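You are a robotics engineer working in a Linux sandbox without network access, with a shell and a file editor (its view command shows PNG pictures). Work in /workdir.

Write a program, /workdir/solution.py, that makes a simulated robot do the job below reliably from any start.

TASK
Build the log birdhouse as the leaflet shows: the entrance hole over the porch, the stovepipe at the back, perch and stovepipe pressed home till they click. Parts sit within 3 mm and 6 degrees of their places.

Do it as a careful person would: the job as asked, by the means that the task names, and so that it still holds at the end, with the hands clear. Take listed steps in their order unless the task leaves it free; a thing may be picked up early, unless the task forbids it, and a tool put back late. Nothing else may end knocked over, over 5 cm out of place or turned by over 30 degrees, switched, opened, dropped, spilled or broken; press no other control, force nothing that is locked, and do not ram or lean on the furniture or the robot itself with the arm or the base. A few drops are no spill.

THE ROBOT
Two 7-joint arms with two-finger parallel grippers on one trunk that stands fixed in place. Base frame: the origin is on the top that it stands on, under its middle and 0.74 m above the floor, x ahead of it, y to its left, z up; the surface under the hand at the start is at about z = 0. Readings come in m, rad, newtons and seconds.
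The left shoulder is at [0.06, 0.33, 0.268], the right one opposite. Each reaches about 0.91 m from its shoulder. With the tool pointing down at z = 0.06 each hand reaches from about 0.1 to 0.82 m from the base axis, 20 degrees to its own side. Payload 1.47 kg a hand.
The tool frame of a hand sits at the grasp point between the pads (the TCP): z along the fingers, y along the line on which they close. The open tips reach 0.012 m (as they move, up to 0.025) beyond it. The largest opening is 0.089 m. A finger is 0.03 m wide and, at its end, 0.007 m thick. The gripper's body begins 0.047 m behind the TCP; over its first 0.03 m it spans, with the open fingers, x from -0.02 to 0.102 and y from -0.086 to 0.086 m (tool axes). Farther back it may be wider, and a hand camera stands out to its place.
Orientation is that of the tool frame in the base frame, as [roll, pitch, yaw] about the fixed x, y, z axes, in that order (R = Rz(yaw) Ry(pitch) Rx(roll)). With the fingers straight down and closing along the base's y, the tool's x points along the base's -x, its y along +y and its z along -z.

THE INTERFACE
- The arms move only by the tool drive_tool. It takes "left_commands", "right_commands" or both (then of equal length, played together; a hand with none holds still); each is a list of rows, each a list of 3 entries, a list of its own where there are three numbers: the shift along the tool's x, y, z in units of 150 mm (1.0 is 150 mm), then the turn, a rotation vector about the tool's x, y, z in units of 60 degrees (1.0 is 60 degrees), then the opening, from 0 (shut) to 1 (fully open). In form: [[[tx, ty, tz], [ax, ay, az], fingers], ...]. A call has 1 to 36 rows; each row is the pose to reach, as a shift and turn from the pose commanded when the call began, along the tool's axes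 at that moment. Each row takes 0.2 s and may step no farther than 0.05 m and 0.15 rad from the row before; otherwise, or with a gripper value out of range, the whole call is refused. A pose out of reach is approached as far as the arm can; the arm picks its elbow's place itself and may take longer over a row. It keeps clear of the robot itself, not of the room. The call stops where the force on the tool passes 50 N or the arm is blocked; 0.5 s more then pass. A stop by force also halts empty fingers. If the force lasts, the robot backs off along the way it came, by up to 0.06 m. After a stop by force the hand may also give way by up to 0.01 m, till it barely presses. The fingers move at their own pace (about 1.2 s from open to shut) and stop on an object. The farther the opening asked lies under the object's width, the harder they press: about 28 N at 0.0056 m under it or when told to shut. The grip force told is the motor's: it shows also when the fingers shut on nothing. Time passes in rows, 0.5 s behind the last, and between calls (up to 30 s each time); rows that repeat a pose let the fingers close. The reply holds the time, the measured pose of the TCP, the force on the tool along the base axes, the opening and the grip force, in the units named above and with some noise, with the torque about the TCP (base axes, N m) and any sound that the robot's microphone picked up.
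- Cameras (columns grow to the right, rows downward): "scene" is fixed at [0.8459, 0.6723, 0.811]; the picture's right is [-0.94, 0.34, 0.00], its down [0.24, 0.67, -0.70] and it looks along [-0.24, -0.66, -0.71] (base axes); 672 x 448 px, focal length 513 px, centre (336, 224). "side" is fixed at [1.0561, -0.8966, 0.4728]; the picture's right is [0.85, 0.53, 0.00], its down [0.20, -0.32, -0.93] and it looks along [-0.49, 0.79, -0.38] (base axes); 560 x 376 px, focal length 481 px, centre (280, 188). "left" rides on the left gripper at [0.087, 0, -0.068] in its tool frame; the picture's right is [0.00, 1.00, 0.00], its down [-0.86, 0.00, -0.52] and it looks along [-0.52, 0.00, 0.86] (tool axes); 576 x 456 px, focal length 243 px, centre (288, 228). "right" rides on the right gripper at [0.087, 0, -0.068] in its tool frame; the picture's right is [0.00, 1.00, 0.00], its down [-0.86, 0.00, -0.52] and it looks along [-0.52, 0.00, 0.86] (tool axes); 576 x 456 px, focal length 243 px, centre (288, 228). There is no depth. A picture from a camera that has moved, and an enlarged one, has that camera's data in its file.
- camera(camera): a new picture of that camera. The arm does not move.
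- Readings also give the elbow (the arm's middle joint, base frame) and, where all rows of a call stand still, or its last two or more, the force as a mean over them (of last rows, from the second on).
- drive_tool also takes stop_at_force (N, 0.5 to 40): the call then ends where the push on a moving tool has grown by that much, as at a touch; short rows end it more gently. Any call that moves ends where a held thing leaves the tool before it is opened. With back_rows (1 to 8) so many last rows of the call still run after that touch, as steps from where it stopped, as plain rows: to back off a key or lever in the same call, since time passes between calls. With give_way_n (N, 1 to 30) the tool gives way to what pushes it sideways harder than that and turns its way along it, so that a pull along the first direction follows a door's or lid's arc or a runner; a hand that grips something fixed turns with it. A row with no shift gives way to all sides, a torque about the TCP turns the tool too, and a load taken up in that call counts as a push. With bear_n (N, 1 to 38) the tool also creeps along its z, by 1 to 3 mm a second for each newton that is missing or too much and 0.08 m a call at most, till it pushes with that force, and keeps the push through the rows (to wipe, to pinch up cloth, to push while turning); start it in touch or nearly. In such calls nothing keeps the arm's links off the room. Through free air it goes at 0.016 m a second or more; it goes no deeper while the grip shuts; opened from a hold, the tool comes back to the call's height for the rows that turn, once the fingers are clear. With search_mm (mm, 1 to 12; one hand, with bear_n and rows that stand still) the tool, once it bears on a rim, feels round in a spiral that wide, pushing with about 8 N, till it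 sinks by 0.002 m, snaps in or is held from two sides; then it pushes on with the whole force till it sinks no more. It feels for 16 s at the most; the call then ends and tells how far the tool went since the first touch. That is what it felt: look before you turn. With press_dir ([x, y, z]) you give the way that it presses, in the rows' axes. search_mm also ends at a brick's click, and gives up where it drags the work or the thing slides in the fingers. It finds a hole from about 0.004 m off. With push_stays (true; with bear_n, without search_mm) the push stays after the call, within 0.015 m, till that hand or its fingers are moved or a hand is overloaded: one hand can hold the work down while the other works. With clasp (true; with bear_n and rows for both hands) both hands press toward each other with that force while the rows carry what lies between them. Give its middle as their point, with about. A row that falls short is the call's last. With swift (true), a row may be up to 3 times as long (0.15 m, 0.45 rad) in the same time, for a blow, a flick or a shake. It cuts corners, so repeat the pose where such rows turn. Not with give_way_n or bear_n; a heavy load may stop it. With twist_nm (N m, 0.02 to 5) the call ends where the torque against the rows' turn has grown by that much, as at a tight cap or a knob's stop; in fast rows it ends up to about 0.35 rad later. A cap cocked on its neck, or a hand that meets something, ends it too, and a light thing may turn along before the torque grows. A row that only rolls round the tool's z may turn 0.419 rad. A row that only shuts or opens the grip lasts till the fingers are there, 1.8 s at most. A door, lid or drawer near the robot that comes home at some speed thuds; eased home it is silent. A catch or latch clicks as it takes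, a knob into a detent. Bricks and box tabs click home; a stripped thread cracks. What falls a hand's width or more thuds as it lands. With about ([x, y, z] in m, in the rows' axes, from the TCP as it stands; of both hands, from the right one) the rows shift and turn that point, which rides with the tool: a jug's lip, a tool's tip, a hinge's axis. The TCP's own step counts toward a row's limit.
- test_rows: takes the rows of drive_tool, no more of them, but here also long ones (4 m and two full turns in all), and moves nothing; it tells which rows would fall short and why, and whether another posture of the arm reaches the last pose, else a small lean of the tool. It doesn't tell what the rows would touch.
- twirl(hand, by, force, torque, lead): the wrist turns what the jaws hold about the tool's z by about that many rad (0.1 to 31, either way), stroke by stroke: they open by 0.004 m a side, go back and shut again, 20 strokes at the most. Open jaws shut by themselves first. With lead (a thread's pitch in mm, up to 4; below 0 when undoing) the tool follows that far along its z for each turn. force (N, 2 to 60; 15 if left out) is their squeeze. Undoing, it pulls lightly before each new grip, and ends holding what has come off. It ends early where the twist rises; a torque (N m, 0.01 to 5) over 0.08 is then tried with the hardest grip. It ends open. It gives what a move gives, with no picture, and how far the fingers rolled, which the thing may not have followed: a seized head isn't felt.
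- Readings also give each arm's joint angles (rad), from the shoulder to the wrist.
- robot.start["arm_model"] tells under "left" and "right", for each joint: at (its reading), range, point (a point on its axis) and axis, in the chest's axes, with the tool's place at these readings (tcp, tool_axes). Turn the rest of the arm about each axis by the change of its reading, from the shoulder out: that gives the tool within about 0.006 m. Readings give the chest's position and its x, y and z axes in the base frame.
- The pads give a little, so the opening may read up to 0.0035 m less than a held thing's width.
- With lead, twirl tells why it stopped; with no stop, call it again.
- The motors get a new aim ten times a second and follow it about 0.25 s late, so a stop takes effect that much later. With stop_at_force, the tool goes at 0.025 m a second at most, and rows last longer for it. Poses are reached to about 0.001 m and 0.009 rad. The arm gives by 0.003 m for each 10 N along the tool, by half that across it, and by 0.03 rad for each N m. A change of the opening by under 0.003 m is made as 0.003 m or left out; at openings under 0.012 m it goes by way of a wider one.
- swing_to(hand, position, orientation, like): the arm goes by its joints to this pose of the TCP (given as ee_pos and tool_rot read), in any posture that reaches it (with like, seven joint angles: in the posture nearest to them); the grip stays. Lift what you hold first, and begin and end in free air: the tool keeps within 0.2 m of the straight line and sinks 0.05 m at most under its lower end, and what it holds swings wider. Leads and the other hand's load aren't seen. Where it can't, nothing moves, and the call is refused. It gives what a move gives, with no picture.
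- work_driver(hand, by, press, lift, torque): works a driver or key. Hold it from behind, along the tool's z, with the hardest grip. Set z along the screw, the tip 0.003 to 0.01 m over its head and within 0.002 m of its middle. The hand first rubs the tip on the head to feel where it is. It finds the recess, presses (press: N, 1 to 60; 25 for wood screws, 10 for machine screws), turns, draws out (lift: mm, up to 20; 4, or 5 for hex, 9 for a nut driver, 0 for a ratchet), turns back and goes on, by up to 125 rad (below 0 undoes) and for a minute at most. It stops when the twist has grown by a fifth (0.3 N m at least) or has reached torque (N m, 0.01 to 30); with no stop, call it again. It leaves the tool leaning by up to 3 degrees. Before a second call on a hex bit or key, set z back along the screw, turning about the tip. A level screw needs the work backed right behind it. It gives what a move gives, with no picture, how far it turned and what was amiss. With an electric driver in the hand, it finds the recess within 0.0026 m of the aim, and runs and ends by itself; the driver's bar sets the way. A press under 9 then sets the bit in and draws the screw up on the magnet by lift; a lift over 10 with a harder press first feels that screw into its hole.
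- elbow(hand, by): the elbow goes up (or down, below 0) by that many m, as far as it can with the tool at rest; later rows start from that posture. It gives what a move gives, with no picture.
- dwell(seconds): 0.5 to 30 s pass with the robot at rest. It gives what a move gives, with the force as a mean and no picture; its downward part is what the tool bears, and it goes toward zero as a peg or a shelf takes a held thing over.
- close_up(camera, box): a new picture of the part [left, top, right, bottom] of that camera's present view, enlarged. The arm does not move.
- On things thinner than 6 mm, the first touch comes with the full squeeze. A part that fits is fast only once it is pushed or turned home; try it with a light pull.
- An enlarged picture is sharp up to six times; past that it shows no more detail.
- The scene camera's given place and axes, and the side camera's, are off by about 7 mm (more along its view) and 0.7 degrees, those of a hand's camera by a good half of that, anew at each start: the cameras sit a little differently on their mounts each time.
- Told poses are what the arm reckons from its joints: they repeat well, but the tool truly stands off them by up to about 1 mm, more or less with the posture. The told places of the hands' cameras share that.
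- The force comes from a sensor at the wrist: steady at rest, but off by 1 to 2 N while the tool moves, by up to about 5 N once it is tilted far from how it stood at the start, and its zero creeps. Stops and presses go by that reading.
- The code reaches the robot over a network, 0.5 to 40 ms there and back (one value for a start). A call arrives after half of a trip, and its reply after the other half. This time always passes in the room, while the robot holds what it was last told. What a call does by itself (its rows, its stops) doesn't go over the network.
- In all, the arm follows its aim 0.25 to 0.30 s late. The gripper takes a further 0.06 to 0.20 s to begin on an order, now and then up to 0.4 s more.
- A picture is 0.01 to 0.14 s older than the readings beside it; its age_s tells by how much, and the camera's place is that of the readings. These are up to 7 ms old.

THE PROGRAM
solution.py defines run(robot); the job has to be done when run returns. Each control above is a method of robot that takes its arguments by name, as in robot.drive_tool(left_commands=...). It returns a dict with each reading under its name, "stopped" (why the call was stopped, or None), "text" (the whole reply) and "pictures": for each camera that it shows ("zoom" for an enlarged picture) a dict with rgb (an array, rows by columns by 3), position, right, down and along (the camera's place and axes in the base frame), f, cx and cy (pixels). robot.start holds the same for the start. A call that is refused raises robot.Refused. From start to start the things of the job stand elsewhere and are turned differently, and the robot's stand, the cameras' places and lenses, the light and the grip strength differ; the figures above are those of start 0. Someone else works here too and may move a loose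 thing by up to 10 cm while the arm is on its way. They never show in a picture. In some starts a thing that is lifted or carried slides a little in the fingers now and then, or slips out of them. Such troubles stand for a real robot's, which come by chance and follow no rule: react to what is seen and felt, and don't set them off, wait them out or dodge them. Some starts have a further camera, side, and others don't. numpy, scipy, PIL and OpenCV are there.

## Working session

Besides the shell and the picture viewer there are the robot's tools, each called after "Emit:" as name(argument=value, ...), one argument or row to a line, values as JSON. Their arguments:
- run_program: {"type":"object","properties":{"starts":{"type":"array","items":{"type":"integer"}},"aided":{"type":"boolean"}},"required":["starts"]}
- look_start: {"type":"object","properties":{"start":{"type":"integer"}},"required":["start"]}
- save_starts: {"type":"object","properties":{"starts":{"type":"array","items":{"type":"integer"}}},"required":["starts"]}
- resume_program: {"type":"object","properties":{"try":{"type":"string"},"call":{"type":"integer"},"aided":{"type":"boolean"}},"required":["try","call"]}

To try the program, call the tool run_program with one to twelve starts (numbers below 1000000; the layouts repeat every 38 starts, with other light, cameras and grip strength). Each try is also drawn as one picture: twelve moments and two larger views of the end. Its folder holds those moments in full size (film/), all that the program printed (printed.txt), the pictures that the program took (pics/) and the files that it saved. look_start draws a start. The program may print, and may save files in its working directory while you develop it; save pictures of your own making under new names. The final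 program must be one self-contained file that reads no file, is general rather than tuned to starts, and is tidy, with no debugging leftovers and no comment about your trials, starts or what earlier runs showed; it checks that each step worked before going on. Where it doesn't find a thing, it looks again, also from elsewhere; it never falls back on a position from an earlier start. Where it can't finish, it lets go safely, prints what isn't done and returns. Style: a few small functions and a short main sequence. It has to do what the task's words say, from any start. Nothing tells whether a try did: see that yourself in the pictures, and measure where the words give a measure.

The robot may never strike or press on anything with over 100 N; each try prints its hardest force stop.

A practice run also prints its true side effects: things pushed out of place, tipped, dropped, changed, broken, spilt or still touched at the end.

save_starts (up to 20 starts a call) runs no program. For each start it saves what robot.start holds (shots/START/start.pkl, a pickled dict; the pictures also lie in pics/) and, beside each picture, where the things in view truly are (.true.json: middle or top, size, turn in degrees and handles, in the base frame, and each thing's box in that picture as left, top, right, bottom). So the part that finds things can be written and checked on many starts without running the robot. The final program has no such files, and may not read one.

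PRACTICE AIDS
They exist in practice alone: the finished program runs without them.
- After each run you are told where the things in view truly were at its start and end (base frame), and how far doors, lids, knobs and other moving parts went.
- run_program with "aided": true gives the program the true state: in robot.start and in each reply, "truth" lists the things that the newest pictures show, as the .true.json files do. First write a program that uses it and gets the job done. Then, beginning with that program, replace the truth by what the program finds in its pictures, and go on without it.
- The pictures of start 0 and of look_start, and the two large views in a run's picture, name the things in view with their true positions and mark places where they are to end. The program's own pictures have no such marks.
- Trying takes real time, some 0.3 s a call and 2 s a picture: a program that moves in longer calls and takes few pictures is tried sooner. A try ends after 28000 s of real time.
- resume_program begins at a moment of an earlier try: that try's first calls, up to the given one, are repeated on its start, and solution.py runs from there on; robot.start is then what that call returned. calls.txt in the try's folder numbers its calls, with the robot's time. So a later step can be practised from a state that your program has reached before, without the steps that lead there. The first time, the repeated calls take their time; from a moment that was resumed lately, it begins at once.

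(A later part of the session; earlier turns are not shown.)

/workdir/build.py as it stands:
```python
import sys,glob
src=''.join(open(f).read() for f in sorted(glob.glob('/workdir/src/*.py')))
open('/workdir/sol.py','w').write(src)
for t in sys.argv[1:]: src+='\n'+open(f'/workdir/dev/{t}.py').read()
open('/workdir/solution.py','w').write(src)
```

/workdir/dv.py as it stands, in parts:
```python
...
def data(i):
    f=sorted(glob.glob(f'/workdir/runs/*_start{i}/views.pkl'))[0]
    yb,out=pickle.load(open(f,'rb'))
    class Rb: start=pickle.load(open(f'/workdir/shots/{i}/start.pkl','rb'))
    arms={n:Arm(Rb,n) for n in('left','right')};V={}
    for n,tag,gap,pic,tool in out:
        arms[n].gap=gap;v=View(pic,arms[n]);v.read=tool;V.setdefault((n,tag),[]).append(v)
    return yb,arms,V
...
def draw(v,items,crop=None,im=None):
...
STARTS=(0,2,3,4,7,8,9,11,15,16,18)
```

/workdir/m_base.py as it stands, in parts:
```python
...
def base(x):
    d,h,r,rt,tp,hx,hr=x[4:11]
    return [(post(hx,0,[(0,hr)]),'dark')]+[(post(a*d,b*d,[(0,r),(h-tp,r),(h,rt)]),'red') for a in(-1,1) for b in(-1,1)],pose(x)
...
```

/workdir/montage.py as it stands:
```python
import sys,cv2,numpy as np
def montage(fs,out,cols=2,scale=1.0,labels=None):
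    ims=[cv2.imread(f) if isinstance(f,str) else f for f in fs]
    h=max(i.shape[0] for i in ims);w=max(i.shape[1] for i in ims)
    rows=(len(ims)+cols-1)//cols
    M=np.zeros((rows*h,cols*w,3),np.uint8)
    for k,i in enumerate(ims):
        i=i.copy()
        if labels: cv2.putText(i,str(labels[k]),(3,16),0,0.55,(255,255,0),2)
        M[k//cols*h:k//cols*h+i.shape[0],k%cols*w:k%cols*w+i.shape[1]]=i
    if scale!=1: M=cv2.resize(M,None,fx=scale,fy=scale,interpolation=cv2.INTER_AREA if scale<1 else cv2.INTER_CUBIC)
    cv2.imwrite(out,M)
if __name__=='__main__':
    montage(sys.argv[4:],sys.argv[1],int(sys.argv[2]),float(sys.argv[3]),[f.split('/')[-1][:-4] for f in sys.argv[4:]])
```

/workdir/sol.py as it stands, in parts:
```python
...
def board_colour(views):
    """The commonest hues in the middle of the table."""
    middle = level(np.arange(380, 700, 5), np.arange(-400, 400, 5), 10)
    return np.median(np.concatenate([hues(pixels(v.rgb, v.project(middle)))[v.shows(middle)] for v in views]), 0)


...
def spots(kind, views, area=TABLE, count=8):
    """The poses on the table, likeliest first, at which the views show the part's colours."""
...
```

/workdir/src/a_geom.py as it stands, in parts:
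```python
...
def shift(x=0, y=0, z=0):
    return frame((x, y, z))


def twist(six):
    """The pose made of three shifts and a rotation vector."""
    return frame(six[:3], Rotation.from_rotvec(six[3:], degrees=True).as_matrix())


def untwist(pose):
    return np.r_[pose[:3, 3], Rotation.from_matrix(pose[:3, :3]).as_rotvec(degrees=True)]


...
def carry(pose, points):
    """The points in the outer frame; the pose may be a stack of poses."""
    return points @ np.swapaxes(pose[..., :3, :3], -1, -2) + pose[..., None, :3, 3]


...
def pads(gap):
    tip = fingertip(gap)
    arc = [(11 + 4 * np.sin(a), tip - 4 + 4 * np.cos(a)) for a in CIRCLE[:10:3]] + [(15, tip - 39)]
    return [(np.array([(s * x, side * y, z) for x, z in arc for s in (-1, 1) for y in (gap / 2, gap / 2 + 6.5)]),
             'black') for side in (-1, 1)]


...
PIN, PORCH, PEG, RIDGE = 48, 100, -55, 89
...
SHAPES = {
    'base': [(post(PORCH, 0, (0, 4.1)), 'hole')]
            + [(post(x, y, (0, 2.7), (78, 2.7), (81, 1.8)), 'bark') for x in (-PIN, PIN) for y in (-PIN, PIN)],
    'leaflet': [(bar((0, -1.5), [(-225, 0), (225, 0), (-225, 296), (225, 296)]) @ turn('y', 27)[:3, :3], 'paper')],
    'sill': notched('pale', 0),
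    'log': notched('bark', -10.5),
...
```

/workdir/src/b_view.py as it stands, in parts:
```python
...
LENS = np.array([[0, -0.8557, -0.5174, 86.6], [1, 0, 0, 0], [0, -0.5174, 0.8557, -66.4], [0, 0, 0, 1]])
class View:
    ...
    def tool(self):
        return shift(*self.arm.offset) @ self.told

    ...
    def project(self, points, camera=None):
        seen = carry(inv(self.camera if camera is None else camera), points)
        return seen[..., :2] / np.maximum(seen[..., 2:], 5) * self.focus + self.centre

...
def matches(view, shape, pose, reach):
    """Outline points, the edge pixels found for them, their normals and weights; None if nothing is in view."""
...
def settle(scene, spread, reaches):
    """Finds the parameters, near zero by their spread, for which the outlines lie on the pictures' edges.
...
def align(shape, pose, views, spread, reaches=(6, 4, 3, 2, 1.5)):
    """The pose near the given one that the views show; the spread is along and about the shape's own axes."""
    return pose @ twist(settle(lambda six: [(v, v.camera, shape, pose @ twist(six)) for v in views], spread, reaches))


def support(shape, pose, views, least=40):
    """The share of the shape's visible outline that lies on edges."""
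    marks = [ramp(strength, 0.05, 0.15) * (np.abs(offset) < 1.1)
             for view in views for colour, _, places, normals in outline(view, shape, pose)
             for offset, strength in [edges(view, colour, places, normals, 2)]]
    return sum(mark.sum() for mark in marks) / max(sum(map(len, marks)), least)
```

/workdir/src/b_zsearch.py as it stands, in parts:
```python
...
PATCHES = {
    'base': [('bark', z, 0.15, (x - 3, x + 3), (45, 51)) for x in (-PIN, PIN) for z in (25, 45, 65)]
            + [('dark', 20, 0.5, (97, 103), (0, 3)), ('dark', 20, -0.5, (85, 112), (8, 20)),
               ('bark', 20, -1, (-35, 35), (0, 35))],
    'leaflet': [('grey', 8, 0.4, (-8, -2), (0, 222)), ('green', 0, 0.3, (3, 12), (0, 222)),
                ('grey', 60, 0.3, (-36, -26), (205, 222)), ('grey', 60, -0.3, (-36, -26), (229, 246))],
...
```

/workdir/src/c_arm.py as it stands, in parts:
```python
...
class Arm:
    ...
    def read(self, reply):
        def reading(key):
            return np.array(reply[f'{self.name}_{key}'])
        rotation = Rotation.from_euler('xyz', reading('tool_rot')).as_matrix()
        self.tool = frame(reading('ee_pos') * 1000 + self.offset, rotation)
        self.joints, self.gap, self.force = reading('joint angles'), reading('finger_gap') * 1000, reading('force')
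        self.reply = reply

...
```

View /workdir/v/a.png

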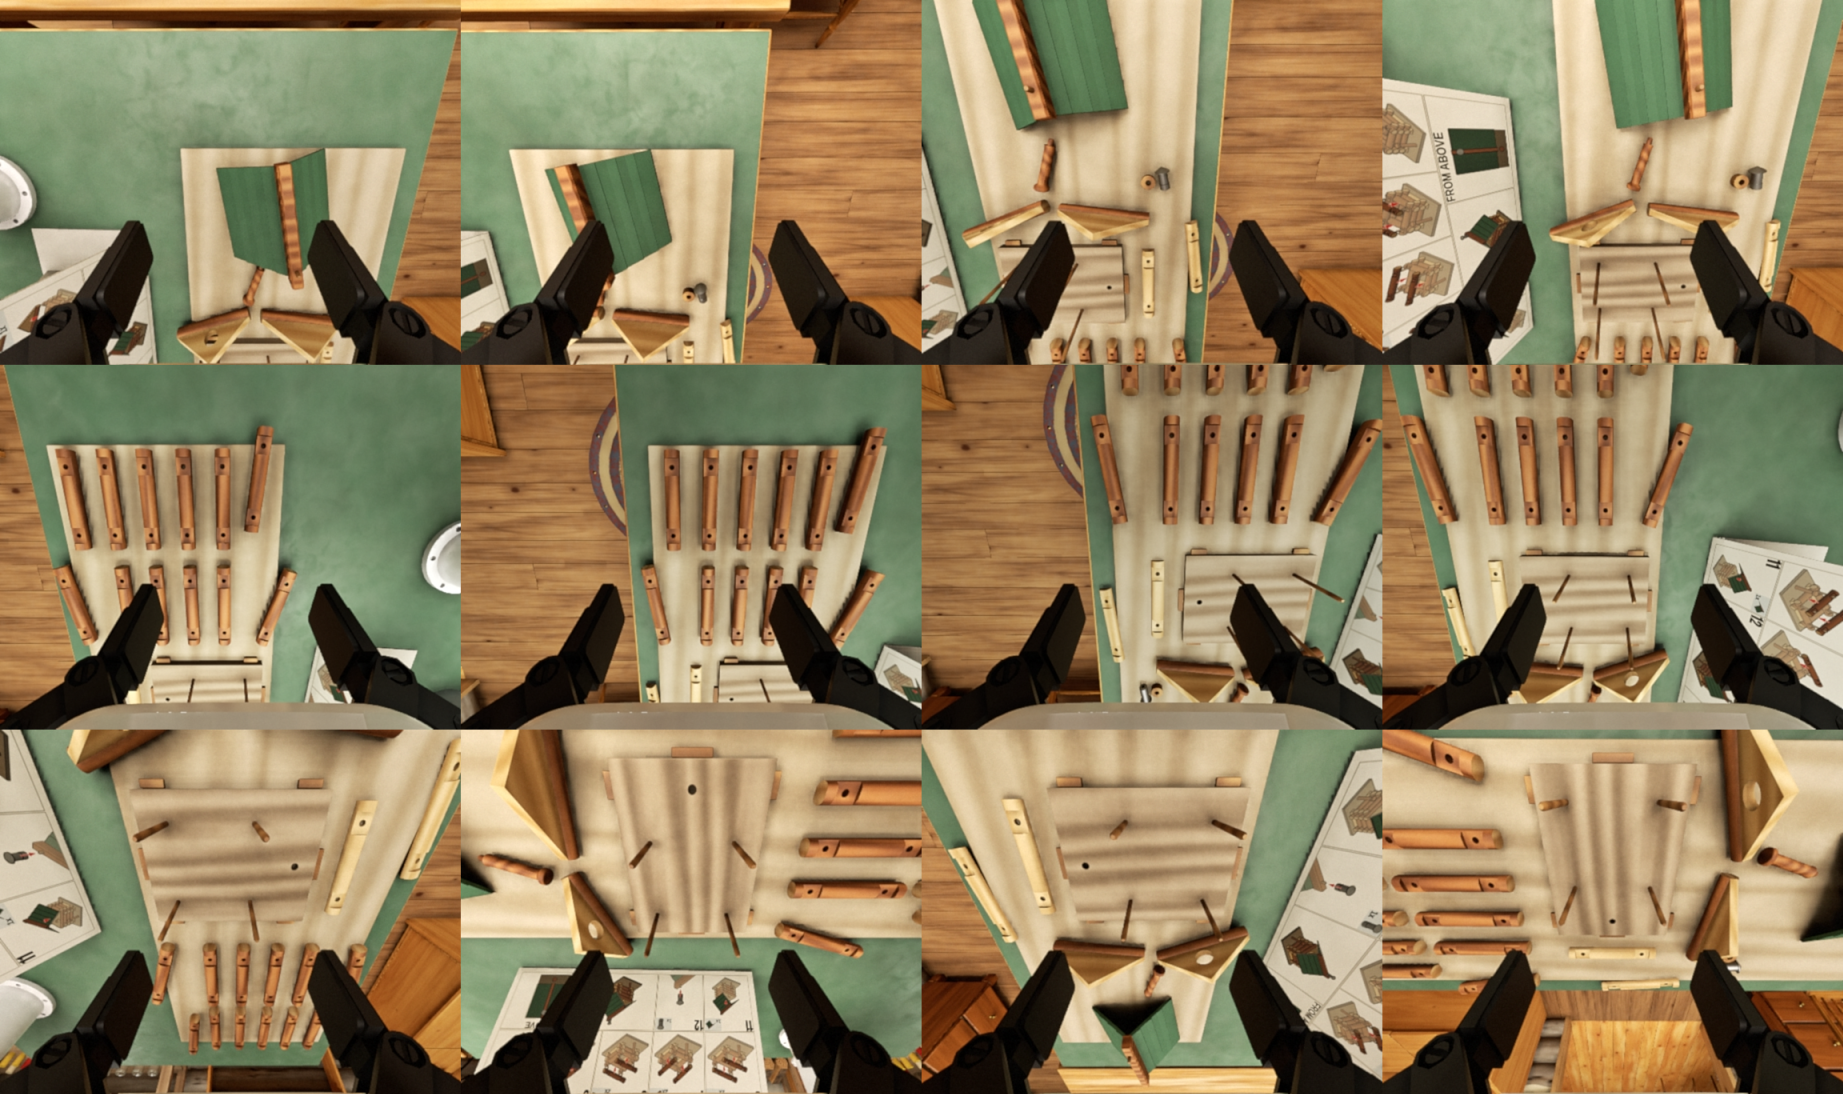

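```bash
cd /workdir && cat > t_b.py <<'EOF'
exec(open('/workdir/dv.py').read())
ims=[]
for i in STARTS:
    yb,arms,V=data(i)
    for n in arms:
        vs=V[n,'survey'];arms[n].board_colour=board_colour(vs)
        vv=V[n,'calib'][:1]+V[n,'calib'][2:3]
        t=time.time();S=spots('base',vv,((380,560),(-150,150)),count=3);t1=time.time()-t
        out=[]
        for s,T in S:
            T2=align(SHAPES['base'],T,vv[:1],(6,6,4,1,1,3),(8,6,4,3,2))
            out.append((round(float(s),2),untwist(T2).round(1),round(float(support(SHAPES['base'],T2,vv[:1])),2)))
        print(i,yb,n,round(t1,1),round(time.time()-t,1),out)
        if n=='left': ims.append(draw(vv[0],[(SHAPES['base'],align(SHAPES['base'],S[0][1],vv[:1],(6,6,4,1,1,3),(8,6,4,3,2)))],crop=400))
montage(ims,'v/a.png',4)
EOF
python3 t_b.py
```

```text
0 -50 left 1.8 1.8 [(0.82, array([474.3,  34.8,  19.9,   0. ,   0. ,  92.3]), 0.08), (0.79, array([474.2,  48.7,  20.2,   0.1,  -0.1,  84.7]), 0.56), (0.79, array([ 463.3, -141.7,   21. ,    0. ,    0.1,  -91.6]), 0.46)]
0 -50 right 1.8 1.8 [(0.88, array([468.6,  33.9,  21.1,   0.1,  -0.2,  92. ]), 0.23), (0.79, array([ 462. , -144.9,   19.4,   -0. ,   -0. ,  -89.8]), 0.96), (0.78, array([ 484.9, -149.2,   19.7,   -0. ,   -0. ,  -71.6]), 0.14)]
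2 -50 left 1.8 1.8 [(0.88, array([ 466.6, -143.6,   21. ,   -0.1,   -0.1,  -91.2]), 0.66), (0.74, array([467.7, -47.2,  21.4,  -0.1,  -0. ,  -0.2]), 0.98), (0.61, array([ 504.2, -146.2,   19.7,    0. ,    0.1,  -77.6]), 0.19)]
2 -50 right 1.8 1.8 [(0.87, array([ 460.5, -140. ,   19.7,   -0.1,    0. ,  -92.7]), 0.35), (0.71, array([ 498.9, -126.9,   20.3,   -0.1,   -0.2,  -86. ]), 0.11), (0.68, array([ 483.2, -130.4,   19.9,    0.1,    0.1,  -75.7]), 0.27)]
3 50 left 1.7 1.7 [(1.15, array([466.1,  51.3,  19.6,   0.2,   0.1,  -0. ]), 0.99), (0.91, array([465.8, -44.8,  19.3,   0. ,   0.2, -90.6]), 0.67), (0.82, array([485.4, 110.1,  19.8,   0.1,   0.3, -36. ]), 0.46)]
3 50 right 1.7 1.7 [(1.01, array([461.6, -47.6,  19.3,  -0.1,   0. , -89.8]), 0.96), (0.9, array([ 462., -142.,   20.,    0.,    0.,  180.]), 0.0), (0.79, array([456.5, -76.4,  19.9,  -0.1,  -0.1, -83.5]), 0.21)]
4 -50 left 1.8 1.8 [(0.82, array([ 478.9, -126.4,   18.4,    0.1,   -0.3,  -70.7]), 0.58), (0.75, array([ 500.6, -145.3,   20.1,   -0. ,    0. ,  -80.4]), 0.22), (0.74, array([467.7, -46.9,  19.1,  -0.6,  -0.3,  -0.5]), 1.0)]
4 -50 right 1.8 1.8 [(0.82, array([ 509.8, -140.4,   20.3,   -0. ,    0.1,  -84.5]), 0.04), (0.78, array([ 490. , -142.2,   20.2,   -0.1,   -0.1,  -73.5]), 0.11), (0.67, array([ 429.1, -107.7,   20. ,   -0.1,    0.1,  -99.5]), 0.11)]
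7 0 left 1.9 2.0 [(0.74, array([469.3,   2.5,  19.7,   0.1,   0.1,  -0.2]), 0.95), (0.69, array([468.7, -93.9,  19.4,  -0.1,   0.1, -90.6]), 0.53), (0.63, array([ 501.3, -101.8,   19.7,   -0.3,    0.1, -162.9]), 0.24)]
7 0 right 1.9 1.9 [(0.83, array([466.9,   0.2,  15.9,  -0. ,   0.3,   0. ]), 0.91), (0.65, array([465.6, -95.9,  20.5,   0.1,   0.1, -90.9]), 0.82), (0.65, array([ 507.1, -130.7,   19.9,    0.1,    0. ,    0.4]), 0.42)]
8 50 left 1.9 1.9 [(0.88, array([463.7, -48.8,  19.8,  -0.1,   0.2, -90.9]), 0.58), (0.85, array([ 511.6, -128.3,   19.1,   -0.2,    0.1,  -89.6]), 0.39), (0.85, array([ 460. , -125.5,   18.5,   -0.1,    0. ,  -90.3]), 0.33)]
8 50 right 1.9 1.9 [(0.81, array([464.4, -46.3,  19.7,  -0. ,  -0. , -88.7]), 0.59), (0.68, array([ 463.7, -126.4,   20. ,   -0. ,   -0. ,  180. ]), 0.01), (0.65, array([425.9, -56.1,  20. ,   0. ,   0. , -96. ]), 0.01)]
9 -50 left 1.9 1.9 [(0.93, array([ 466.9, -144.2,   19.1,    0.1,    0.1,  -90.6]), 0.58), (0.82, array([518., 130.,  20.,   0.,   0.,  16.]), 0.0), (0.81, array([467.1, -47.9,  14.4,   0.2,   0.2,   0. ]), 1.0)]
9 -50 right 1.9 1.9 [(0.99, array([ 466.5, -144.2,   20.5,    0.1,   -0.1,  -90.6]), 0.89), (0.82, array([ 440.2, -149.3,   20. ,    0. ,    0. , -159.5]), 0.04), (0.79, array([525.6,  98.8,  19.8,   0. ,   0. ,  -8.7]), 0.21)]
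11 -50 left 1.9 1.9 [(0.67, array([ 465.3, -143.8,   21. ,   -0.1,   -0.2,  -91.1]), 0.5), (0.67, array([498.2,  67.7,  19.6,  -0.2,   0. , 148.2]), 0.36), (0.66, array([466.1, -46.9,  15.4,   0.1,   0. ,  -0.1]), 0.97)]
11 -50 right 1.9 2.0 [(1.0, array([464.9, -48.9,  21.8,   0.2,  -0.1,  -0.1]), 0.89), (0.74, array([ 464.7, -144.8,   21.4,    0.3,    0.1,  -90.1]), 0.83), (0.63, array([484. ,   9.6,  21.8,   0.1,  -0. , -36.1]), 0.39)]
15 0 left 1.9 1.9 [(0.75, array([466.1,  -3. ,  19.3,  -0.2,   0. ,   0.1]), 0.99), (0.74, array([482.9, -99.1,  19.3,   0.3,   0. , -69.9]), 0.32), (0.74, array([466. , -99. ,  19.3,  -0.1,  -0. , 179.4]), 0.52)]
15 0 right 2.0 2.1 [(0.81, array([467. , -94.2,  21.1,   0.2,  -0.1, -90.2]), 0.94), (0.75, array([489.2, -93.3,  20.2,  -0.1,  -0.1, -76.5]), 0.18), (0.73, array([467.4,   1.9,  20.9,   0.1,  -0.2,  -0. ]), 0.97)]
16 50 left 2.0 2.0 [(0.89, array([ 506.6, -128.5,   20.1,   -0.1,    0.2,  -88.6]), 0.24), (0.85, array([ 417.9, -125.2,   19.7,    0. ,   -0. ,   -0.6]), 0.45), (0.82, array([484.3, -49.9,  19.2,   0.2,  -0. , -69.8]), 0.36)]
16 50 right 2.0 2.0 [(0.87, array([487.3, -56.6,  20. ,   0. ,  -0. , -71.9]), 0.14), (0.85, array([463.3, -46.5,  20. ,   0. ,  -0.1, -92.4]), 0.67), (0.82, array([464.1,  46.2,  23.2,   0.1,   0. ,   0.3]), 0.96)]
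18 -50 left 1.9 1.9 [(1.16, array([465.9, -50.2,  21.4,   0.1,   0. ,   0. ]), 1.0), (0.99, array([ 465.3, -146.6,   19.9,    0.1,   -0. ,  -91.1]), 0.67), (0.84, array([ 493.5, -140.9,   20.2,   -0.1,    0.2,  -76.8]), 0.2)]
18 -50 right 1.9 2.0 [(0.94, array([ 461.3, -147.8,   20.3,    0.1,    0.1,  -88.4]), 0.59), (0.84, array([ 478.3, -128.5,   19.6,    0.1,   -0. ,  -67.5]), 0.39), (0.71, array([518.9, 138.5,  19.5,   0. ,   0.1, -27.3]), 0.24)]
```

View /workdir/v/a.png

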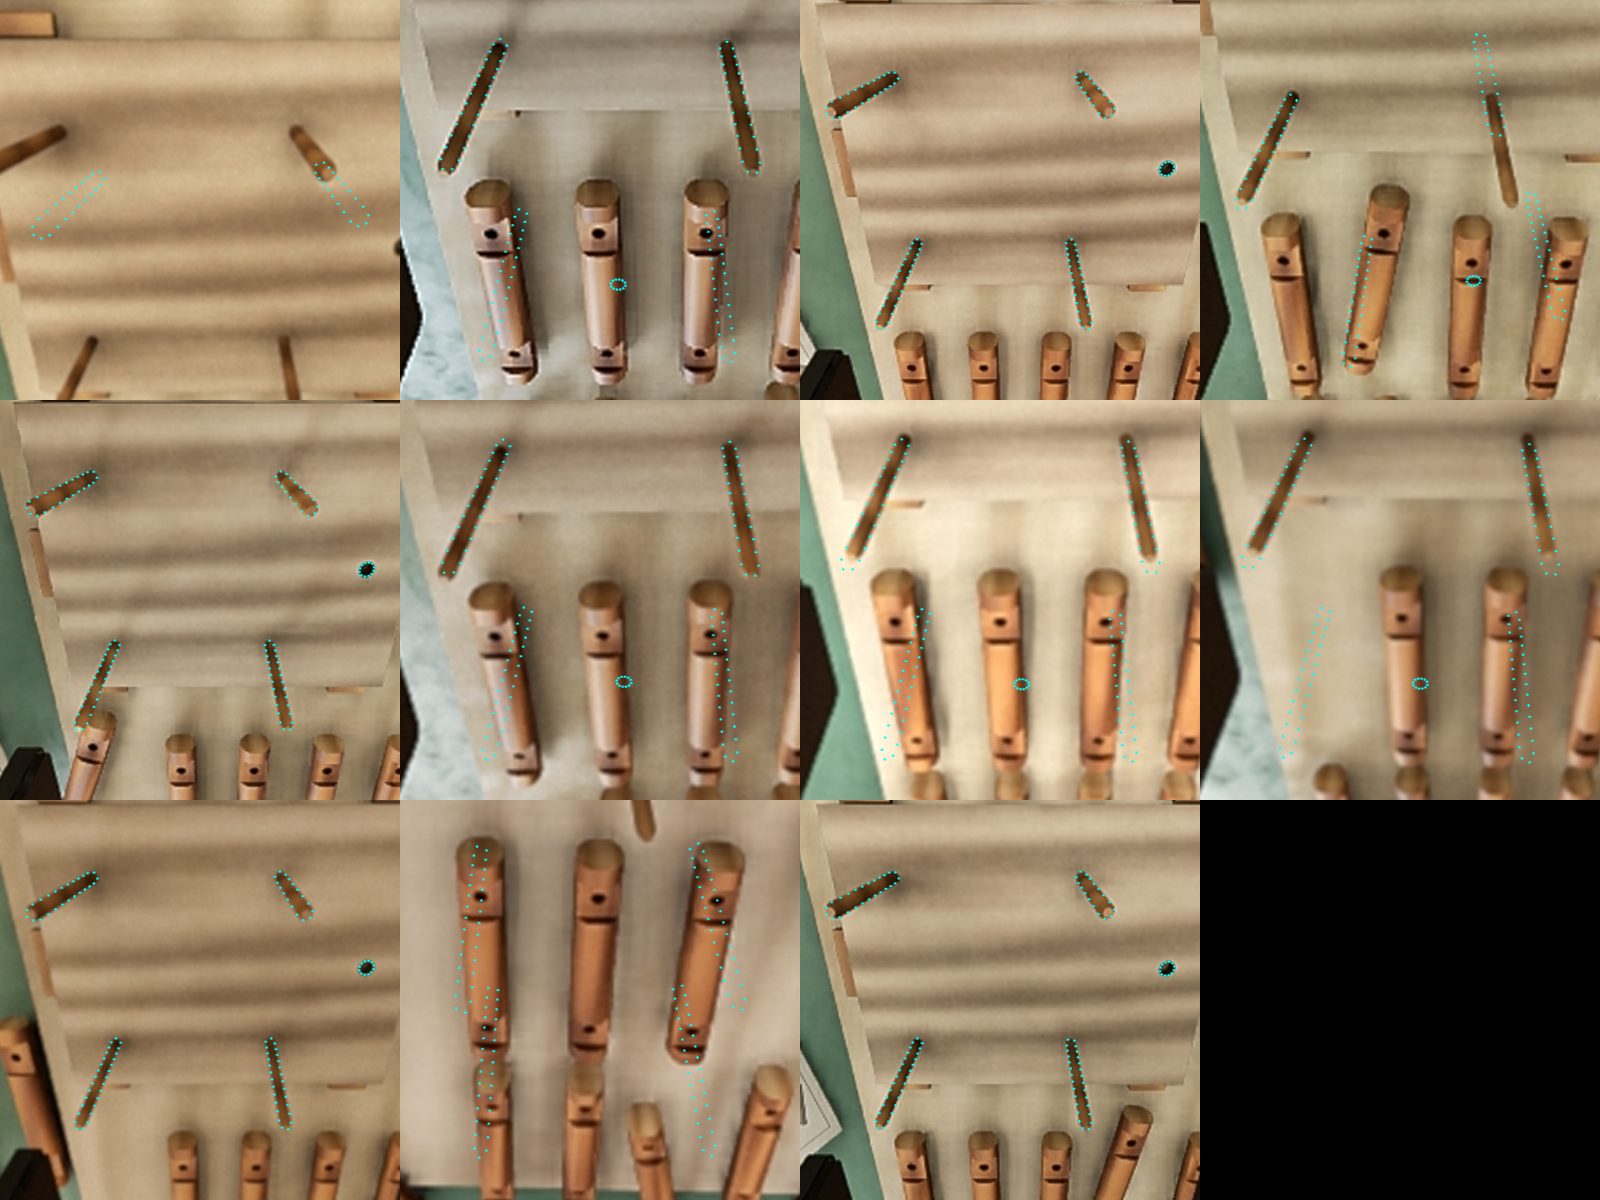

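```bash
cd /workdir && python3 - <<'EOF'
s=open('src/b_zsearch.py').read()
old=s[s.index("    'base': ["):s.index("    'leaflet': [")]
new="""    'base': [('bark', z, 0.15, (x - 3, x + 3), (45, 51)) for x in (-PIN, PIN) for z in (25, 45)]
            + [('dark', 20, 0.6, (97, 103), (0, 3)), ('bark', 20, -1, (70, 120), (8, 70)),
               ('bark', 20, -1, (-35, 35), (0, 70)), ('green', 20, -1, (-70, 120), (0, 70))],
"""
open('src/b_zsearch.py','w').write(s.replace(old,new))
EOF
python3 build.py
cat > t_b.py <<'EOF'
exec(open('/workdir/dv.py').read())
for i in STARTS:
    yb,arms,V=data(i)
    for n in arms:
        vs=V[n,'survey'];arms[n].board_colour=board_colour(vs)
        for vv in (V[n,'calib'][:1],vs[3:]):
            t=time.time();S=spots('base',vv,((380,560),(-150,150)),count=4);t1=time.time()-t
            out=[]
            for s,T in S:
                T2=align(SHAPES['base'],T,vv[:1],(6,6,4,1,1,3),(8,6,4,3,2))
                out.append((round(float(s),2),untwist(T2)[[0,1,5]].round(),round(float(support(SHAPES['base'],T2,vv[:1])),2)))
            print(i,yb,n,round(time.time()-t,1),*out)
EOF
python3 t_b.py | sed 's/array//g'
```

```text
0 -50 left 1.7 (0.87, ([464., -45.,   0.]), 0.99) (0.72, ([522.,  92.,  -8.]), 0.18) (0.66, ([498.,  23., 147.]), 0.16) (0.62, ([483.,  50., 168.]), 0.22)
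0 -50 left 1.7 (0.76, ([465., -47.,   0.]), 1.0) (0.58, ([520., 142.,  76.]), 0.2) (0.54, ([511., 116., -23.]), 0.14) (0.53, ([ 547.,   49., -100.]), 0.22)
0 -50 right 1.9 (0.98, ([462., -49.,   0.]), 0.96) (0.62, ([ 542.,   10., -104.]), 0.13) (0.62, ([ 480., -108.,   36.]), 0.39) (0.62, ([481.,  10., -36.]), 0.37)
0 -50 right 2.2 (0.94, ([462., -50.,  -0.]), 0.83) (0.93, ([ 556., -147.,   88.]), 0.27) (0.79, ([ 478., -123.,   25.]), 0.38) (0.78, ([463.,  12., -19.]), 0.21)
2 -50 left 2.1 (1.12, ([468., -47.,  -0.]), 0.98) (0.71, ([487.,  11., -36.]), 0.39) (0.67, ([462., -22., -56.]), 0.15) (0.65, ([516., -12., -88.]), 0.19)
2 -50 left 2.1 (1.0, ([468., -49.,   0.]), 1.0) (0.72, ([485.,   2., -32.]), 0.35) (0.69, ([476., -88.,  21.]), 0.3) (0.68, ([556., 133., -92.]), 0.17)
2 -50 right 2.1 (0.82, ([472., -47.,  -0.]), 0.83) (0.68, ([492.,  11., -36.]), 0.29) (0.65, ([ 492., -106.,   36.]), 0.31) (0.59, ([476., -21., -15.]), 0.15)
2 -50 right 2.1 (0.65, ([ 531., -116.,   31.]), 0.14) (0.62, ([ 556., -133.,   52.]), 0.16) (0.54, ([516., -64.,  -0.]), 0.09) (0.54, ([537.,   2., -41.]), 0.12)
3 50 left 2.1 (1.08, ([466.,  51.,  -0.]), 0.99) (0.69, ([485., 110., -36.]), 0.46) (0.62, ([531., -42.,  68.]), 0.29) (0.59, ([ 454.,   71., -114.]), 0.24)
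3 50 left 2.1 (0.63, ([466.,  51.,  -0.]), 0.96) (0.59, ([443., -37., 109.]), 0.28) (0.58, ([516., -20., 167.]), 0.3) (0.57, ([514.,  93., -88.]), 0.23)
3 50 right 2.2 (1.08, ([461.,  48.,  -0.]), 0.98) (0.67, ([480., 107., -36.]), 0.39) (0.65, ([542., 143., -76.]), 0.26) (0.65, ([ 444.,   94., -124.]), 0.26)
3 50 right 2.2 (0.87, ([462.,  47.,  -0.]), 0.89) (0.64, ([559.,  53., -90.]), 0.72) (0.64, ([479.,  28., -40.]), 0.23) (0.64, ([456., -22., -13.]), 0.37)
4 -50 left 2.1 (1.04, ([468., -47.,  -1.]), 1.0) (0.68, ([ 529., -140.,   67.]), 0.27) (0.66, ([ 514., -117.,  167.]), 0.28) (0.62, ([487.,  12., -37.]), 0.43)
4 -50 left 2.2 (0.91, ([465., -48.,  -1.]), 0.89) (0.76, ([529., 149., -44.]), 0.19) (0.73, ([508.,  89.,  -9.]), 0.12) (0.69, ([535.,   9.,  45.]), 0.2)
4 -50 right 2.1 (0.86, ([463., -49.,   1.]), 0.91) (0.71, ([482., -98.,  33.]), 0.21) (0.67, ([510., -85.,  88.]), 0.21) (0.67, ([ 530., -138.,   69.]), 0.3)
4 -50 right 1.6 (0.81, ([484.,  74., -20.]), 0.35) (0.76, ([526., 141., -41.]), 0.3) (0.71, ([500., 113., -24.]), 0.29) (0.66, ([546.,  -4.,  60.]), 0.24)
7 0 left 1.5 (1.08, ([469.,   2.,  -0.]), 0.96) (0.69, ([489.,  61., -36.]), 0.43) (0.62, ([534., -91.,  69.]), 0.34) (0.56, ([487., -60.,  33.]), 0.42)
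7 0 left 1.5 (0.63, ([518.,  43.,   7.]), 0.06) (0.63, ([549., 141., -47.]), 0.19) (0.63, ([527.,  20.,  37.]), 0.43) (0.62, ([540.,   7.,  28.]), 0.39)
7 0 right 1.5 (0.92, ([467.,   0.,   0.]), 0.9) (0.64, ([483., -58.,  35.]), 0.32) (0.63, ([486.,  59., -37.]), 0.38) (0.57, ([ 510., -130.,  180.]), 0.39)
7 0 right 1.6 (0.75, ([ 557., -107.,   87.]), 0.44) (0.71, ([466.,  -2.,   0.]), 0.88) (0.7, ([ 488., -113.,   18.]), 0.3) (0.6, ([531., -89.,  20.]), 0.19)
8 50 left 1.6 (1.05, ([464.,  47.,   0.]), 0.96) (0.73, ([482., 106., -36.]), 0.43) (0.63, ([ 512., -132., -180.]), 0.37) (0.6, ([458.,  71., -56.]), 0.14)
8 50 left 1.6 (0.72, ([465.,  47.,   0.]), 0.99) (0.54, ([ 478.,   70., -128.]), 0.25) (0.52, ([515., -31., 168.]), 0.38) (0.51, ([ 442.,   79., -105.]), 0.2)
8 50 right 2.1 (0.71, ([461.,  49.,  -0.]), 0.71) (0.54, ([480., 108., -37.]), 0.34) (0.52, ([468.,  87., -23.]), 0.15) (0.52, ([462.,  27.,  12.]), 0.19)
8 50 right 2.3 (0.73, ([458., -48.,  -4.]), 0.48) (0.66, ([557.,  45., -90.]), 0.53) (0.64, ([480.,  32., -41.]), 0.16) (0.59, ([501.,  40., -56.]), 0.11)
9 -50 left 2.3 (0.88, ([467., -48.,   0.]), 1.0) (0.58, ([ 504.,   53., -148.]), 0.15) (0.58, ([ 530., -139.,   70.]), 0.22) (0.57, ([ 518., -117.,  167.]), 0.18)
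9 -50 left 2.2 (0.71, ([467., -45.,   0.]), 0.75) (0.66, ([ 547.,   67., -165.]), 0.46) (0.66, ([ 557.,   55., -172.]), 0.42) (0.62, ([536., 116.,  17.]), 0.22)
9 -50 right 2.3 (0.98, ([468., -48.,   0.]), 0.98) (0.79, ([534.,  84.,  -0.]), 0.19) (0.67, ([518., 103., -40.]), 0.3) (0.64, ([520., -29.,  41.]), 0.31)
9 -50 right 2.4 (0.69, ([467., -50.,   0.]), 0.98) (0.67, ([ 497., -109.,   16.]), 0.13) (0.66, ([556.,  12., -68.]), 0.16) (0.66, ([ 485., -124.,   27.]), 0.36)
11 -50 left 2.4 (0.95, ([466., -47.,  -0.]), 0.98) (0.65, ([ 529., -137.,  -19.]), 0.18) (0.59, ([ 464., -144.,  176.]), 0.48) (0.58, ([ 509., -119.,  176.]), 0.21)
11 -50 left 2.3 (0.65, ([533., 112., -31.]), 0.15) (0.63, ([465., -44.,  -0.]), 0.66) (0.61, ([530.,  99., -25.]), 0.17) (0.6, ([521.,  78., -13.]), 0.12)
11 -50 right 2.3 (0.94, ([465., -49.,  -0.]), 0.9) (0.66, ([484.,  10., -36.]), 0.39) (0.66, ([535.,  31., 100.]), 0.12) (0.64, ([503.,  31.,  83.]), 0.12)
11 -50 right 2.3 (0.67, ([549.,  38.,  98.]), 0.37) (0.57, ([484.,  13.,  44.]), 0.28) (0.52, ([459., 102.,  -8.]), 0.18) (0.48, ([466., -48.,  -0.]), 0.9)
15 0 left 2.1 (1.06, ([466.,  -3.,   0.]), 0.99) (0.7, ([485.,  56., -36.]), 0.41) (0.59, ([530., -96.,  69.]), 0.21) (0.58, ([425., -69., -10.]), 0.27)
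15 0 left 2.2 (0.57, ([492.,  77.,  58.]), 0.3) (0.52, ([ 462.,  -43., -179.]), 0.32) (0.52, ([ 467.,  -22., -176.]), 0.52) (0.51, ([524.,  76., 140.]), 0.26)
15 0 right 1.8 (1.1, ([467.,   2.,  -0.]), 0.97) (0.62, ([472., 143.,  12.]), 0.23) (0.61, ([ 451.,   49., -124.]), 0.32) (0.61, ([486., -57.,  36.]), 0.37)
15 0 right 1.7 (0.62, ([465.,  83.,  87.]), 0.46) (0.61, ([468.,   2.,  -0.]), 0.96) (0.59, ([504.,  82., 103.]), 0.13) (0.53, ([480.,  50., -68.]), 0.29)
16 50 left 1.7 (1.14, ([468.,  46.,  -0.]), 1.0) (0.66, ([ 504.,  145., -149.]), 0.17) (0.65, ([507., -27., 179.]), 0.18) (0.64, ([560., -53.,  86.]), 0.46)
16 50 left 1.6 (0.63, ([ 501.,  148., -145.]), 0.25) (0.62, ([516., -33.,  80.]), 0.26) (0.62, ([481., -18.,  60.]), 0.32) (0.6, ([468., -33., 124.]), 0.21)
16 50 right 1.5 (0.99, ([464.,  46.,   0.]), 0.96) (0.7, ([456., 146.,  47.]), 0.21) (0.65, ([490., -51., 148.]), 0.23) (0.64, ([507., -92.,  10.]), 0.36)
16 50 right 1.5 (0.81, ([464.,  49.,   0.]), 1.0) (0.64, ([548., -39., 100.]), 0.22) (0.63, ([458.,  13., -28.]), 0.26) (0.61, ([456.,  37., -44.]), 0.27)
18 -50 left 1.5 (1.04, ([466., -50.,   0.]), 1.0) (0.71, ([485.,   8., -36.]), 0.43) (0.69, ([537.,  96., -24.]), 0.28) (0.66, ([ 464., -147.,   -3.]), 0.65)
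18 -50 left 1.5 (1.04, ([466., -51.,   0.]), 0.97) (0.75, ([556.,  79.,  37.]), 0.23) (0.72, ([482., 133., -88.]), 0.16) (0.59, ([479., -27., -17.]), 0.4)
18 -50 right 1.5 (1.0, ([464., -55.,   0.]), 0.99) (0.66, ([482.,   4., -36.]), 0.39) (0.65, ([ 511., -115.,  172.]), 0.13) (0.62, ([ 453., -136.,  -15.]), 0.36)
18 -50 right 1.5 (0.74, ([530., -10., -48.]), 0.31) (0.73, ([ 480., -128.,   25.]), 0.32) (0.72, ([ 517., -142.,   35.]), 0.19) (0.71, ([464., -55.,   0.]), 0.95)
```

```bash
cd /workdir && cat > t_c.py <<'EOF'
exec(open('/workdir/dv.py').read())
def calib(arm,base,views,plain):
    def scene(p):
        lens=arm.lens@twist(p[:6])
        return [(v,v.tool@lens,SHAPES['base'],base@twist(p[6:])) for v in views]+[(v,v.tool@lens,pads(v.gap),v.tool) for v in plain]
    p=settle(scene,[4,4,5,.6,.6,.6,5,5,3,.2,.2,2],(24,16,10,6,4,3,2,2))
    return arm.lens@twist(p[:6]),base@twist(p[6:]),p
ims=[]
for i in STARTS:
    yb,arms,V=data(i)
    for n in arms:
      for use in (0,1):
        a=arms[n];a.lens=LENS
        t=time.time()
        B=align(SHAPES['base'],shift(465,yb,20),V[n,'calib'][:1],(6,6,4,.2,.2,3),(8,6,4,3,2))
        a.lens,B,p=calib(a,B,V[n,'calibz'],V[n,'calib'][:1]*use)
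        res=[np.std([( (v.project(carry(B,m[0]))-m[1])*m[2]).sum(1) for m in [matches(v,SHAPES['base'],B,2)]]) for v in V[n,'calibz']]
        print(i,n[0],use,round(time.time()-t,1),p[:6],untwist(shift(-465,-yb,-20)@B),np.array([support(SHAPES['base'],B,[v]) for v in V[n,'calibz']]),np.array(res),round(V[n,'calibz'][0].focus/V[n,'calib'][0].focus,1))
      if i in (0,8): ims+=[draw(v,[(SHAPES['base'],B)]) for v in V[n,'calibz'][:2]]+[draw(v,[(pads(v.gap),v.tool)]) for v in V[n,'calib'][:1]]
montage(ims,'v/a.png',3)
EOF
python3 t_c.py | sed 's/array//g'
```

```text
0 l 0 0.1 [-0.08  2.09  3.42 -0.58  0.1   0.08] [-0.4  -0.61  3.14  0.08  0.01  0.  ] [0.97 1.   0.94 0.89] [0.37 0.28 0.41 0.45] 1.9
0 l 1 0.1 [-0.09  3.22  2.96 -0.37  0.12  0.  ] [-0.41 -0.65  3.86  0.09  0.03  0.08] [0.98 1.   0.89 0.86] [0.37 0.31 0.44 0.52] 1.9
0 r 0 0.1 [-3.3  -0.72 -0.74 -0.26 -0.05  0.07] [ 0.18  1.08 -0.91  0.06  0.04 -0.02] [0.96 0.99 0.96 0.91] [0.39 0.29 0.38 0.45] 1.9
0 r 1 0.1 [-3.22  0.56 -0.81  0.03 -0.09  0.14] [ 0.17  1.09 -0.67  0.05  0.05 -0.11] [0.94 0.97 0.95 0.87] [0.42 0.35 0.38 0.51] 1.9
2 l 0 0.1 [-2.13  1.5   3.08 -0.01 -0.11  0.07] [ 0.1  -0.1   1.57 -0.   -0.06 -0.09] [0.86 0.88 0.77 0.69] [0.59 0.57 0.6  0.76] 1.9
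2 l 1 0.1 [-1.94  2.85  3.75  0.41 -0.12 -0.11] [ 0.07 -0.14  1.13  0.01  0.    0.09] [0.87 0.88 0.73 0.74] [0.54 0.7  0.64 0.79] 1.9
2 r 0 0.1 [ 6.73 -1.63 -0.67  0.09  0.16 -0.1 ] [-0.19  0.55  2.86  0.06 -0.01 -0.16] [0.76 0.9  0.94 0.81] [0.66 0.54 0.41 0.68] 1.9
2 r 1 0.1 [ 6.38 -1.19  0.68  0.41  0.31 -0.44] [-0.21  0.41  1.59  0.05  0.02  0.21] [0.74 0.89 0.87 0.76] [0.6  0.58 0.48 0.72] 1.9
3 l 0 0.1 [-1.25 -1.05  0.12 -0.28  0.01  0.04] [ 0.1   1.2  -0.26  0.01  0.05 -0.1 ] [0.95 0.97 0.95 0.9 ] [0.32 0.31 0.35 0.36] 1.8
3 l 1 0.1 [-1.43  0.86 -0.    0.17  0.07  0.01] [ 0.06  1.18  0.18  0.01  0.1  -0.06] [0.88 0.96 0.9  0.86] [0.41 0.33 0.44 0.53] 1.8
3 r 0 0.1 [-2.07  0.12  0.54 -0.18 -0.34 -0.14] [-0.22 -0.7  -1.47 -0.06 -0.02 -0.11] [0.93 0.97 0.94 0.84] [0.42 0.31 0.33 0.54] 1.9
3 r 1 0.1 [-1.87  1.9  -0.07  0.17 -0.39 -0.11] [-0.27 -0.68 -0.51 -0.06  0.04 -0.15] [0.9  0.93 0.96 0.82] [0.45 0.35 0.29 0.59] 1.9
4 l 0 0.1 [-1.68  4.65  2.4   0.42 -0.31 -0.1 ] [-0.28 -0.13 -1.11 -0.14 -0.01 -0.55] [0.84 0.97 0.94 0.89] [0.52 0.33 0.36 0.5 ] 1.8
4 l 1 0.1 [-1.7   5.83  2.1   0.66 -0.26 -0.32] [-0.28 -0.2  -0.55 -0.12 -0.   -0.33] [0.82 0.99 0.93 0.89] [0.49 0.24 0.36 0.44] 1.8
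4 r 0 0.1 [-3.1  -1.86  2.26  0.55  0.09  0.11] [ 0.14 -1.25  6.81 -0.06 -0.03  0.24] [0.94 0.95 0.91 0.84] [0.35 0.43 0.36 0.5 ] 1.9
4 r 1 0.1 [-3.16 -1.82  3.82  0.8   0.06  0.38] [ 0.12 -1.16  5.22 -0.05 -0.01 -0.04] [0.94 0.92 0.96 0.82] [0.37 0.42 0.25 0.56] 1.9
7 l 0 0.1 [-3.47  0.5   1.52 -0.3  -0.06  0.08] [ 0.73  0.32 -0.24  0.01  0.03 -0.31] [0.93 0.96 0.86 0.81] [0.4  0.41 0.56 0.64] 1.9
7 l 1 0.1 [-3.31  1.18  2.74  0.05 -0.1   0.05] [ 0.71  0.31 -1.46 -0.02  0.07 -0.31] [0.87 0.92 0.81 0.78] [0.46 0.45 0.55 0.75] 1.9
7 r 0 0.1 [ 2.86 -0.48 -0.73 -0.11  0.   -0.07] [-0.72  0.17 -4.67 -0.01  0.16  0.32] [0.74 0.94 0.94 0.82] [0.79 0.48 0.4  0.67] 1.9
7 r 1 0.1 [ 2.97  1.22 -1.23  0.22 -0.04  0.08] [-0.69  0.22 -3.95 -0.03  0.14  0.19] [0.76 0.9  0.88 0.8 ] [0.75 0.48 0.47 0.76] 1.9
8 l 0 0.1 [-0.13 -0.75 -0.11  0.3   0.3   0.19] [ 0.   -0.85  2.28  0.02  0.03  0.35] [0.95 0.9  0.81 0.73] [0.44 0.56 0.62 0.81] 1.9
8 l 1 0.1 [ 0.24  1.81 -2.28  0.61  0.18  0.33] [-0.01 -0.77  5.01  0.02  0.06  0.16] [0.97 0.92 0.79 0.71] [0.42 0.61 0.59 0.87] 1.9
8 r 0 0.1 [-1.84  1.   -1.05 -0.2  -0.33 -0.08] [ 0.36  0.39 -3.77  0.01  0.04  0.07] [0.79 0.89 0.96 0.75] [0.66 0.53 0.4  0.75] 1.8
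8 r 1 0.1 [-1.85  3.03 -2.41  0.09 -0.32 -0.12] [ 0.37  0.37 -2.17 -0.02  0.06  0.11] [0.8  0.9  0.93 0.72] [0.62 0.58 0.42 0.77] 1.8
9 l 0 0.1 [-1.96  0.11  0.28 -0.3   0.07  0.09] [ 0.62  0.75 -5.45  0.06  0.03 -0.08] [0.99 1.   0.95 0.94] [0.28 0.31 0.36 0.37] 1.9
9 l 1 0.1 [-1.79  2.53 -2.15 -0.08  0.04  0.08] [ 0.61  0.74 -2.54  0.07  0.03 -0.07] [0.98 0.98 0.94 0.88] [0.3  0.3  0.39 0.4 ] 1.9
9 r 0 0.1 [ 1.77 -1.84 -1.35 -0.27  0.25  0.12] [-0.18  0.64 -3.2   0.05 -0.04  0.15] [0.99 0.98 0.98 0.96] [0.29 0.3  0.33 0.36] 1.9
9 r 1 0.1 [ 1.57  0.61 -3.17  0.05  0.29  0.18] [-0.19  0.63 -0.88  0.03 -0.01  0.11] [0.94 0.97 0.93 0.95] [0.31 0.34 0.36 0.38] 1.9
11 l 0 0.1 [-1.09  2.16  0.93 -0.35 -0.17 -0.04] [-0.5  -0.81 -5.35 -0.06  0.01 -0.26] [0.95 0.93 0.9  0.82] [0.4  0.53 0.44 0.66] 1.9
11 l 1 0.1 [-1.17  5.17 -1.78 -0.03 -0.11 -0.24] [-0.5  -0.86 -2.11 -0.02  0.06 -0.06] [0.96 0.86 0.84 0.75] [0.36 0.6  0.58 0.71] 1.9
11 r 0 0.1 [-1.07 -0.25  0.18  0.24  0.02  0.06] [ 0.55 -0.02  2.11 -0.02  0.   -0.28] [0.91 0.9  0.97 0.85] [0.48 0.55 0.34 0.54] 1.8
11 r 1 0.1 [-1.19  0.25  1.83  0.6   0.07 -0.06] [ 0.54 -0.05  0.58 -0.    0.03 -0.16] [0.86 0.83 0.95 0.83] [0.51 0.61 0.33 0.51] 1.8
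15 l 0 0.1 [-1.65 -1.89 -1.34  0.14 -0.06 -0.02] [-0.87 -0.16 -0.68 -0.05  0.04  0.08] [0.98 0.97 0.96 0.91] [0.35 0.38 0.35 0.43] 1.9
15 l 1 0.1 [-1.67 -1.31 -0.7   0.38 -0.04 -0.08] [-0.88 -0.17 -1.25 -0.02  0.06  0.13] [0.99 0.96 0.94 0.85] [0.31 0.42 0.36 0.47] 1.9
15 r 0 0.1 [ 0.47 -2.45 -0.94  0.01  0.2   0.1 ] [ 0.96 -0.89  1.42 -0.01 -0.01 -0.1 ] [0.95 0.96 0.98 0.86] [0.33 0.36 0.28 0.45] 1.9
15 r 1 0.1 [ 0.5  -2.26  0.97  0.34  0.19  0.07] [ 0.94 -0.9  -0.5  -0.01  0.02 -0.07] [0.93 0.96 0.95 0.81] [0.38 0.34 0.27 0.59] 1.9
16 l 0 0.1 [-0.39 -2.18 -1.71 -0.03 -0.34 -0.21] [ 1.01 -0.87  1.55 -0.05 -0.11 -0.01] [0.93 0.97 0.97 0.87] [0.4  0.29 0.32 0.58] 1.9
16 l 1 0.1 [-0.28 -1.06 -1.22  0.32 -0.36 -0.27] [ 0.98 -0.87  1.28 -0.04 -0.06  0.06] [0.93 0.96 0.94 0.8 ] [0.4  0.35 0.35 0.63] 1.9
16 r 0 0.1 [-1.33  1.92  3.38 -0.08 -0.14 -0.1 ] [ 0.67 -0.12  3.72 -0.04 -0.01  0.04] [0.96 0.96 0.91 0.86] [0.34 0.34 0.44 0.53] 1.9
16 r 1 0.1 [-1.25  2.76  3.76  0.18 -0.16 -0.13] [ 0.64 -0.13  3.58 -0.04  0.02  0.08] [0.99 0.95 0.9  0.81] [0.31 0.37 0.44 0.58] 1.9
18 l 0 0.1 [ 0.3  -1.26 -0.36 -0.1   0.04  0.01] [ 1.47  0.55  1.67 -0.01 -0.06  0.01] [0.91 0.97 0.95 0.86] [0.39 0.32 0.31 0.54] 1.9
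18 l 1 0.1 [ 0.27 -0.89  1.42  0.26  0.05 -0.01] [ 1.41  0.54 -0.08  0.01 -0.    0.05] [0.94 0.94 0.91 0.8 ] [0.4  0.38 0.35 0.61] 1.9
18 r 0 0.1 [-0.63  4.5   3.03  0.05 -0.12 -0.13] [-0.07  0.62 -0.75  0.   -0.04  0.14] [0.97 0.99 0.87 0.9 ] [0.34 0.35 0.46 0.42] 1.9
18 r 1 0.1 [-0.65  5.86  2.68  0.33 -0.12 -0.12] [-0.07  0.63 -0.12  0.01 -0.03  0.13] [0.95 0.98 0.87 0.94] [0.36 0.36 0.54 0.38] 1.9
```

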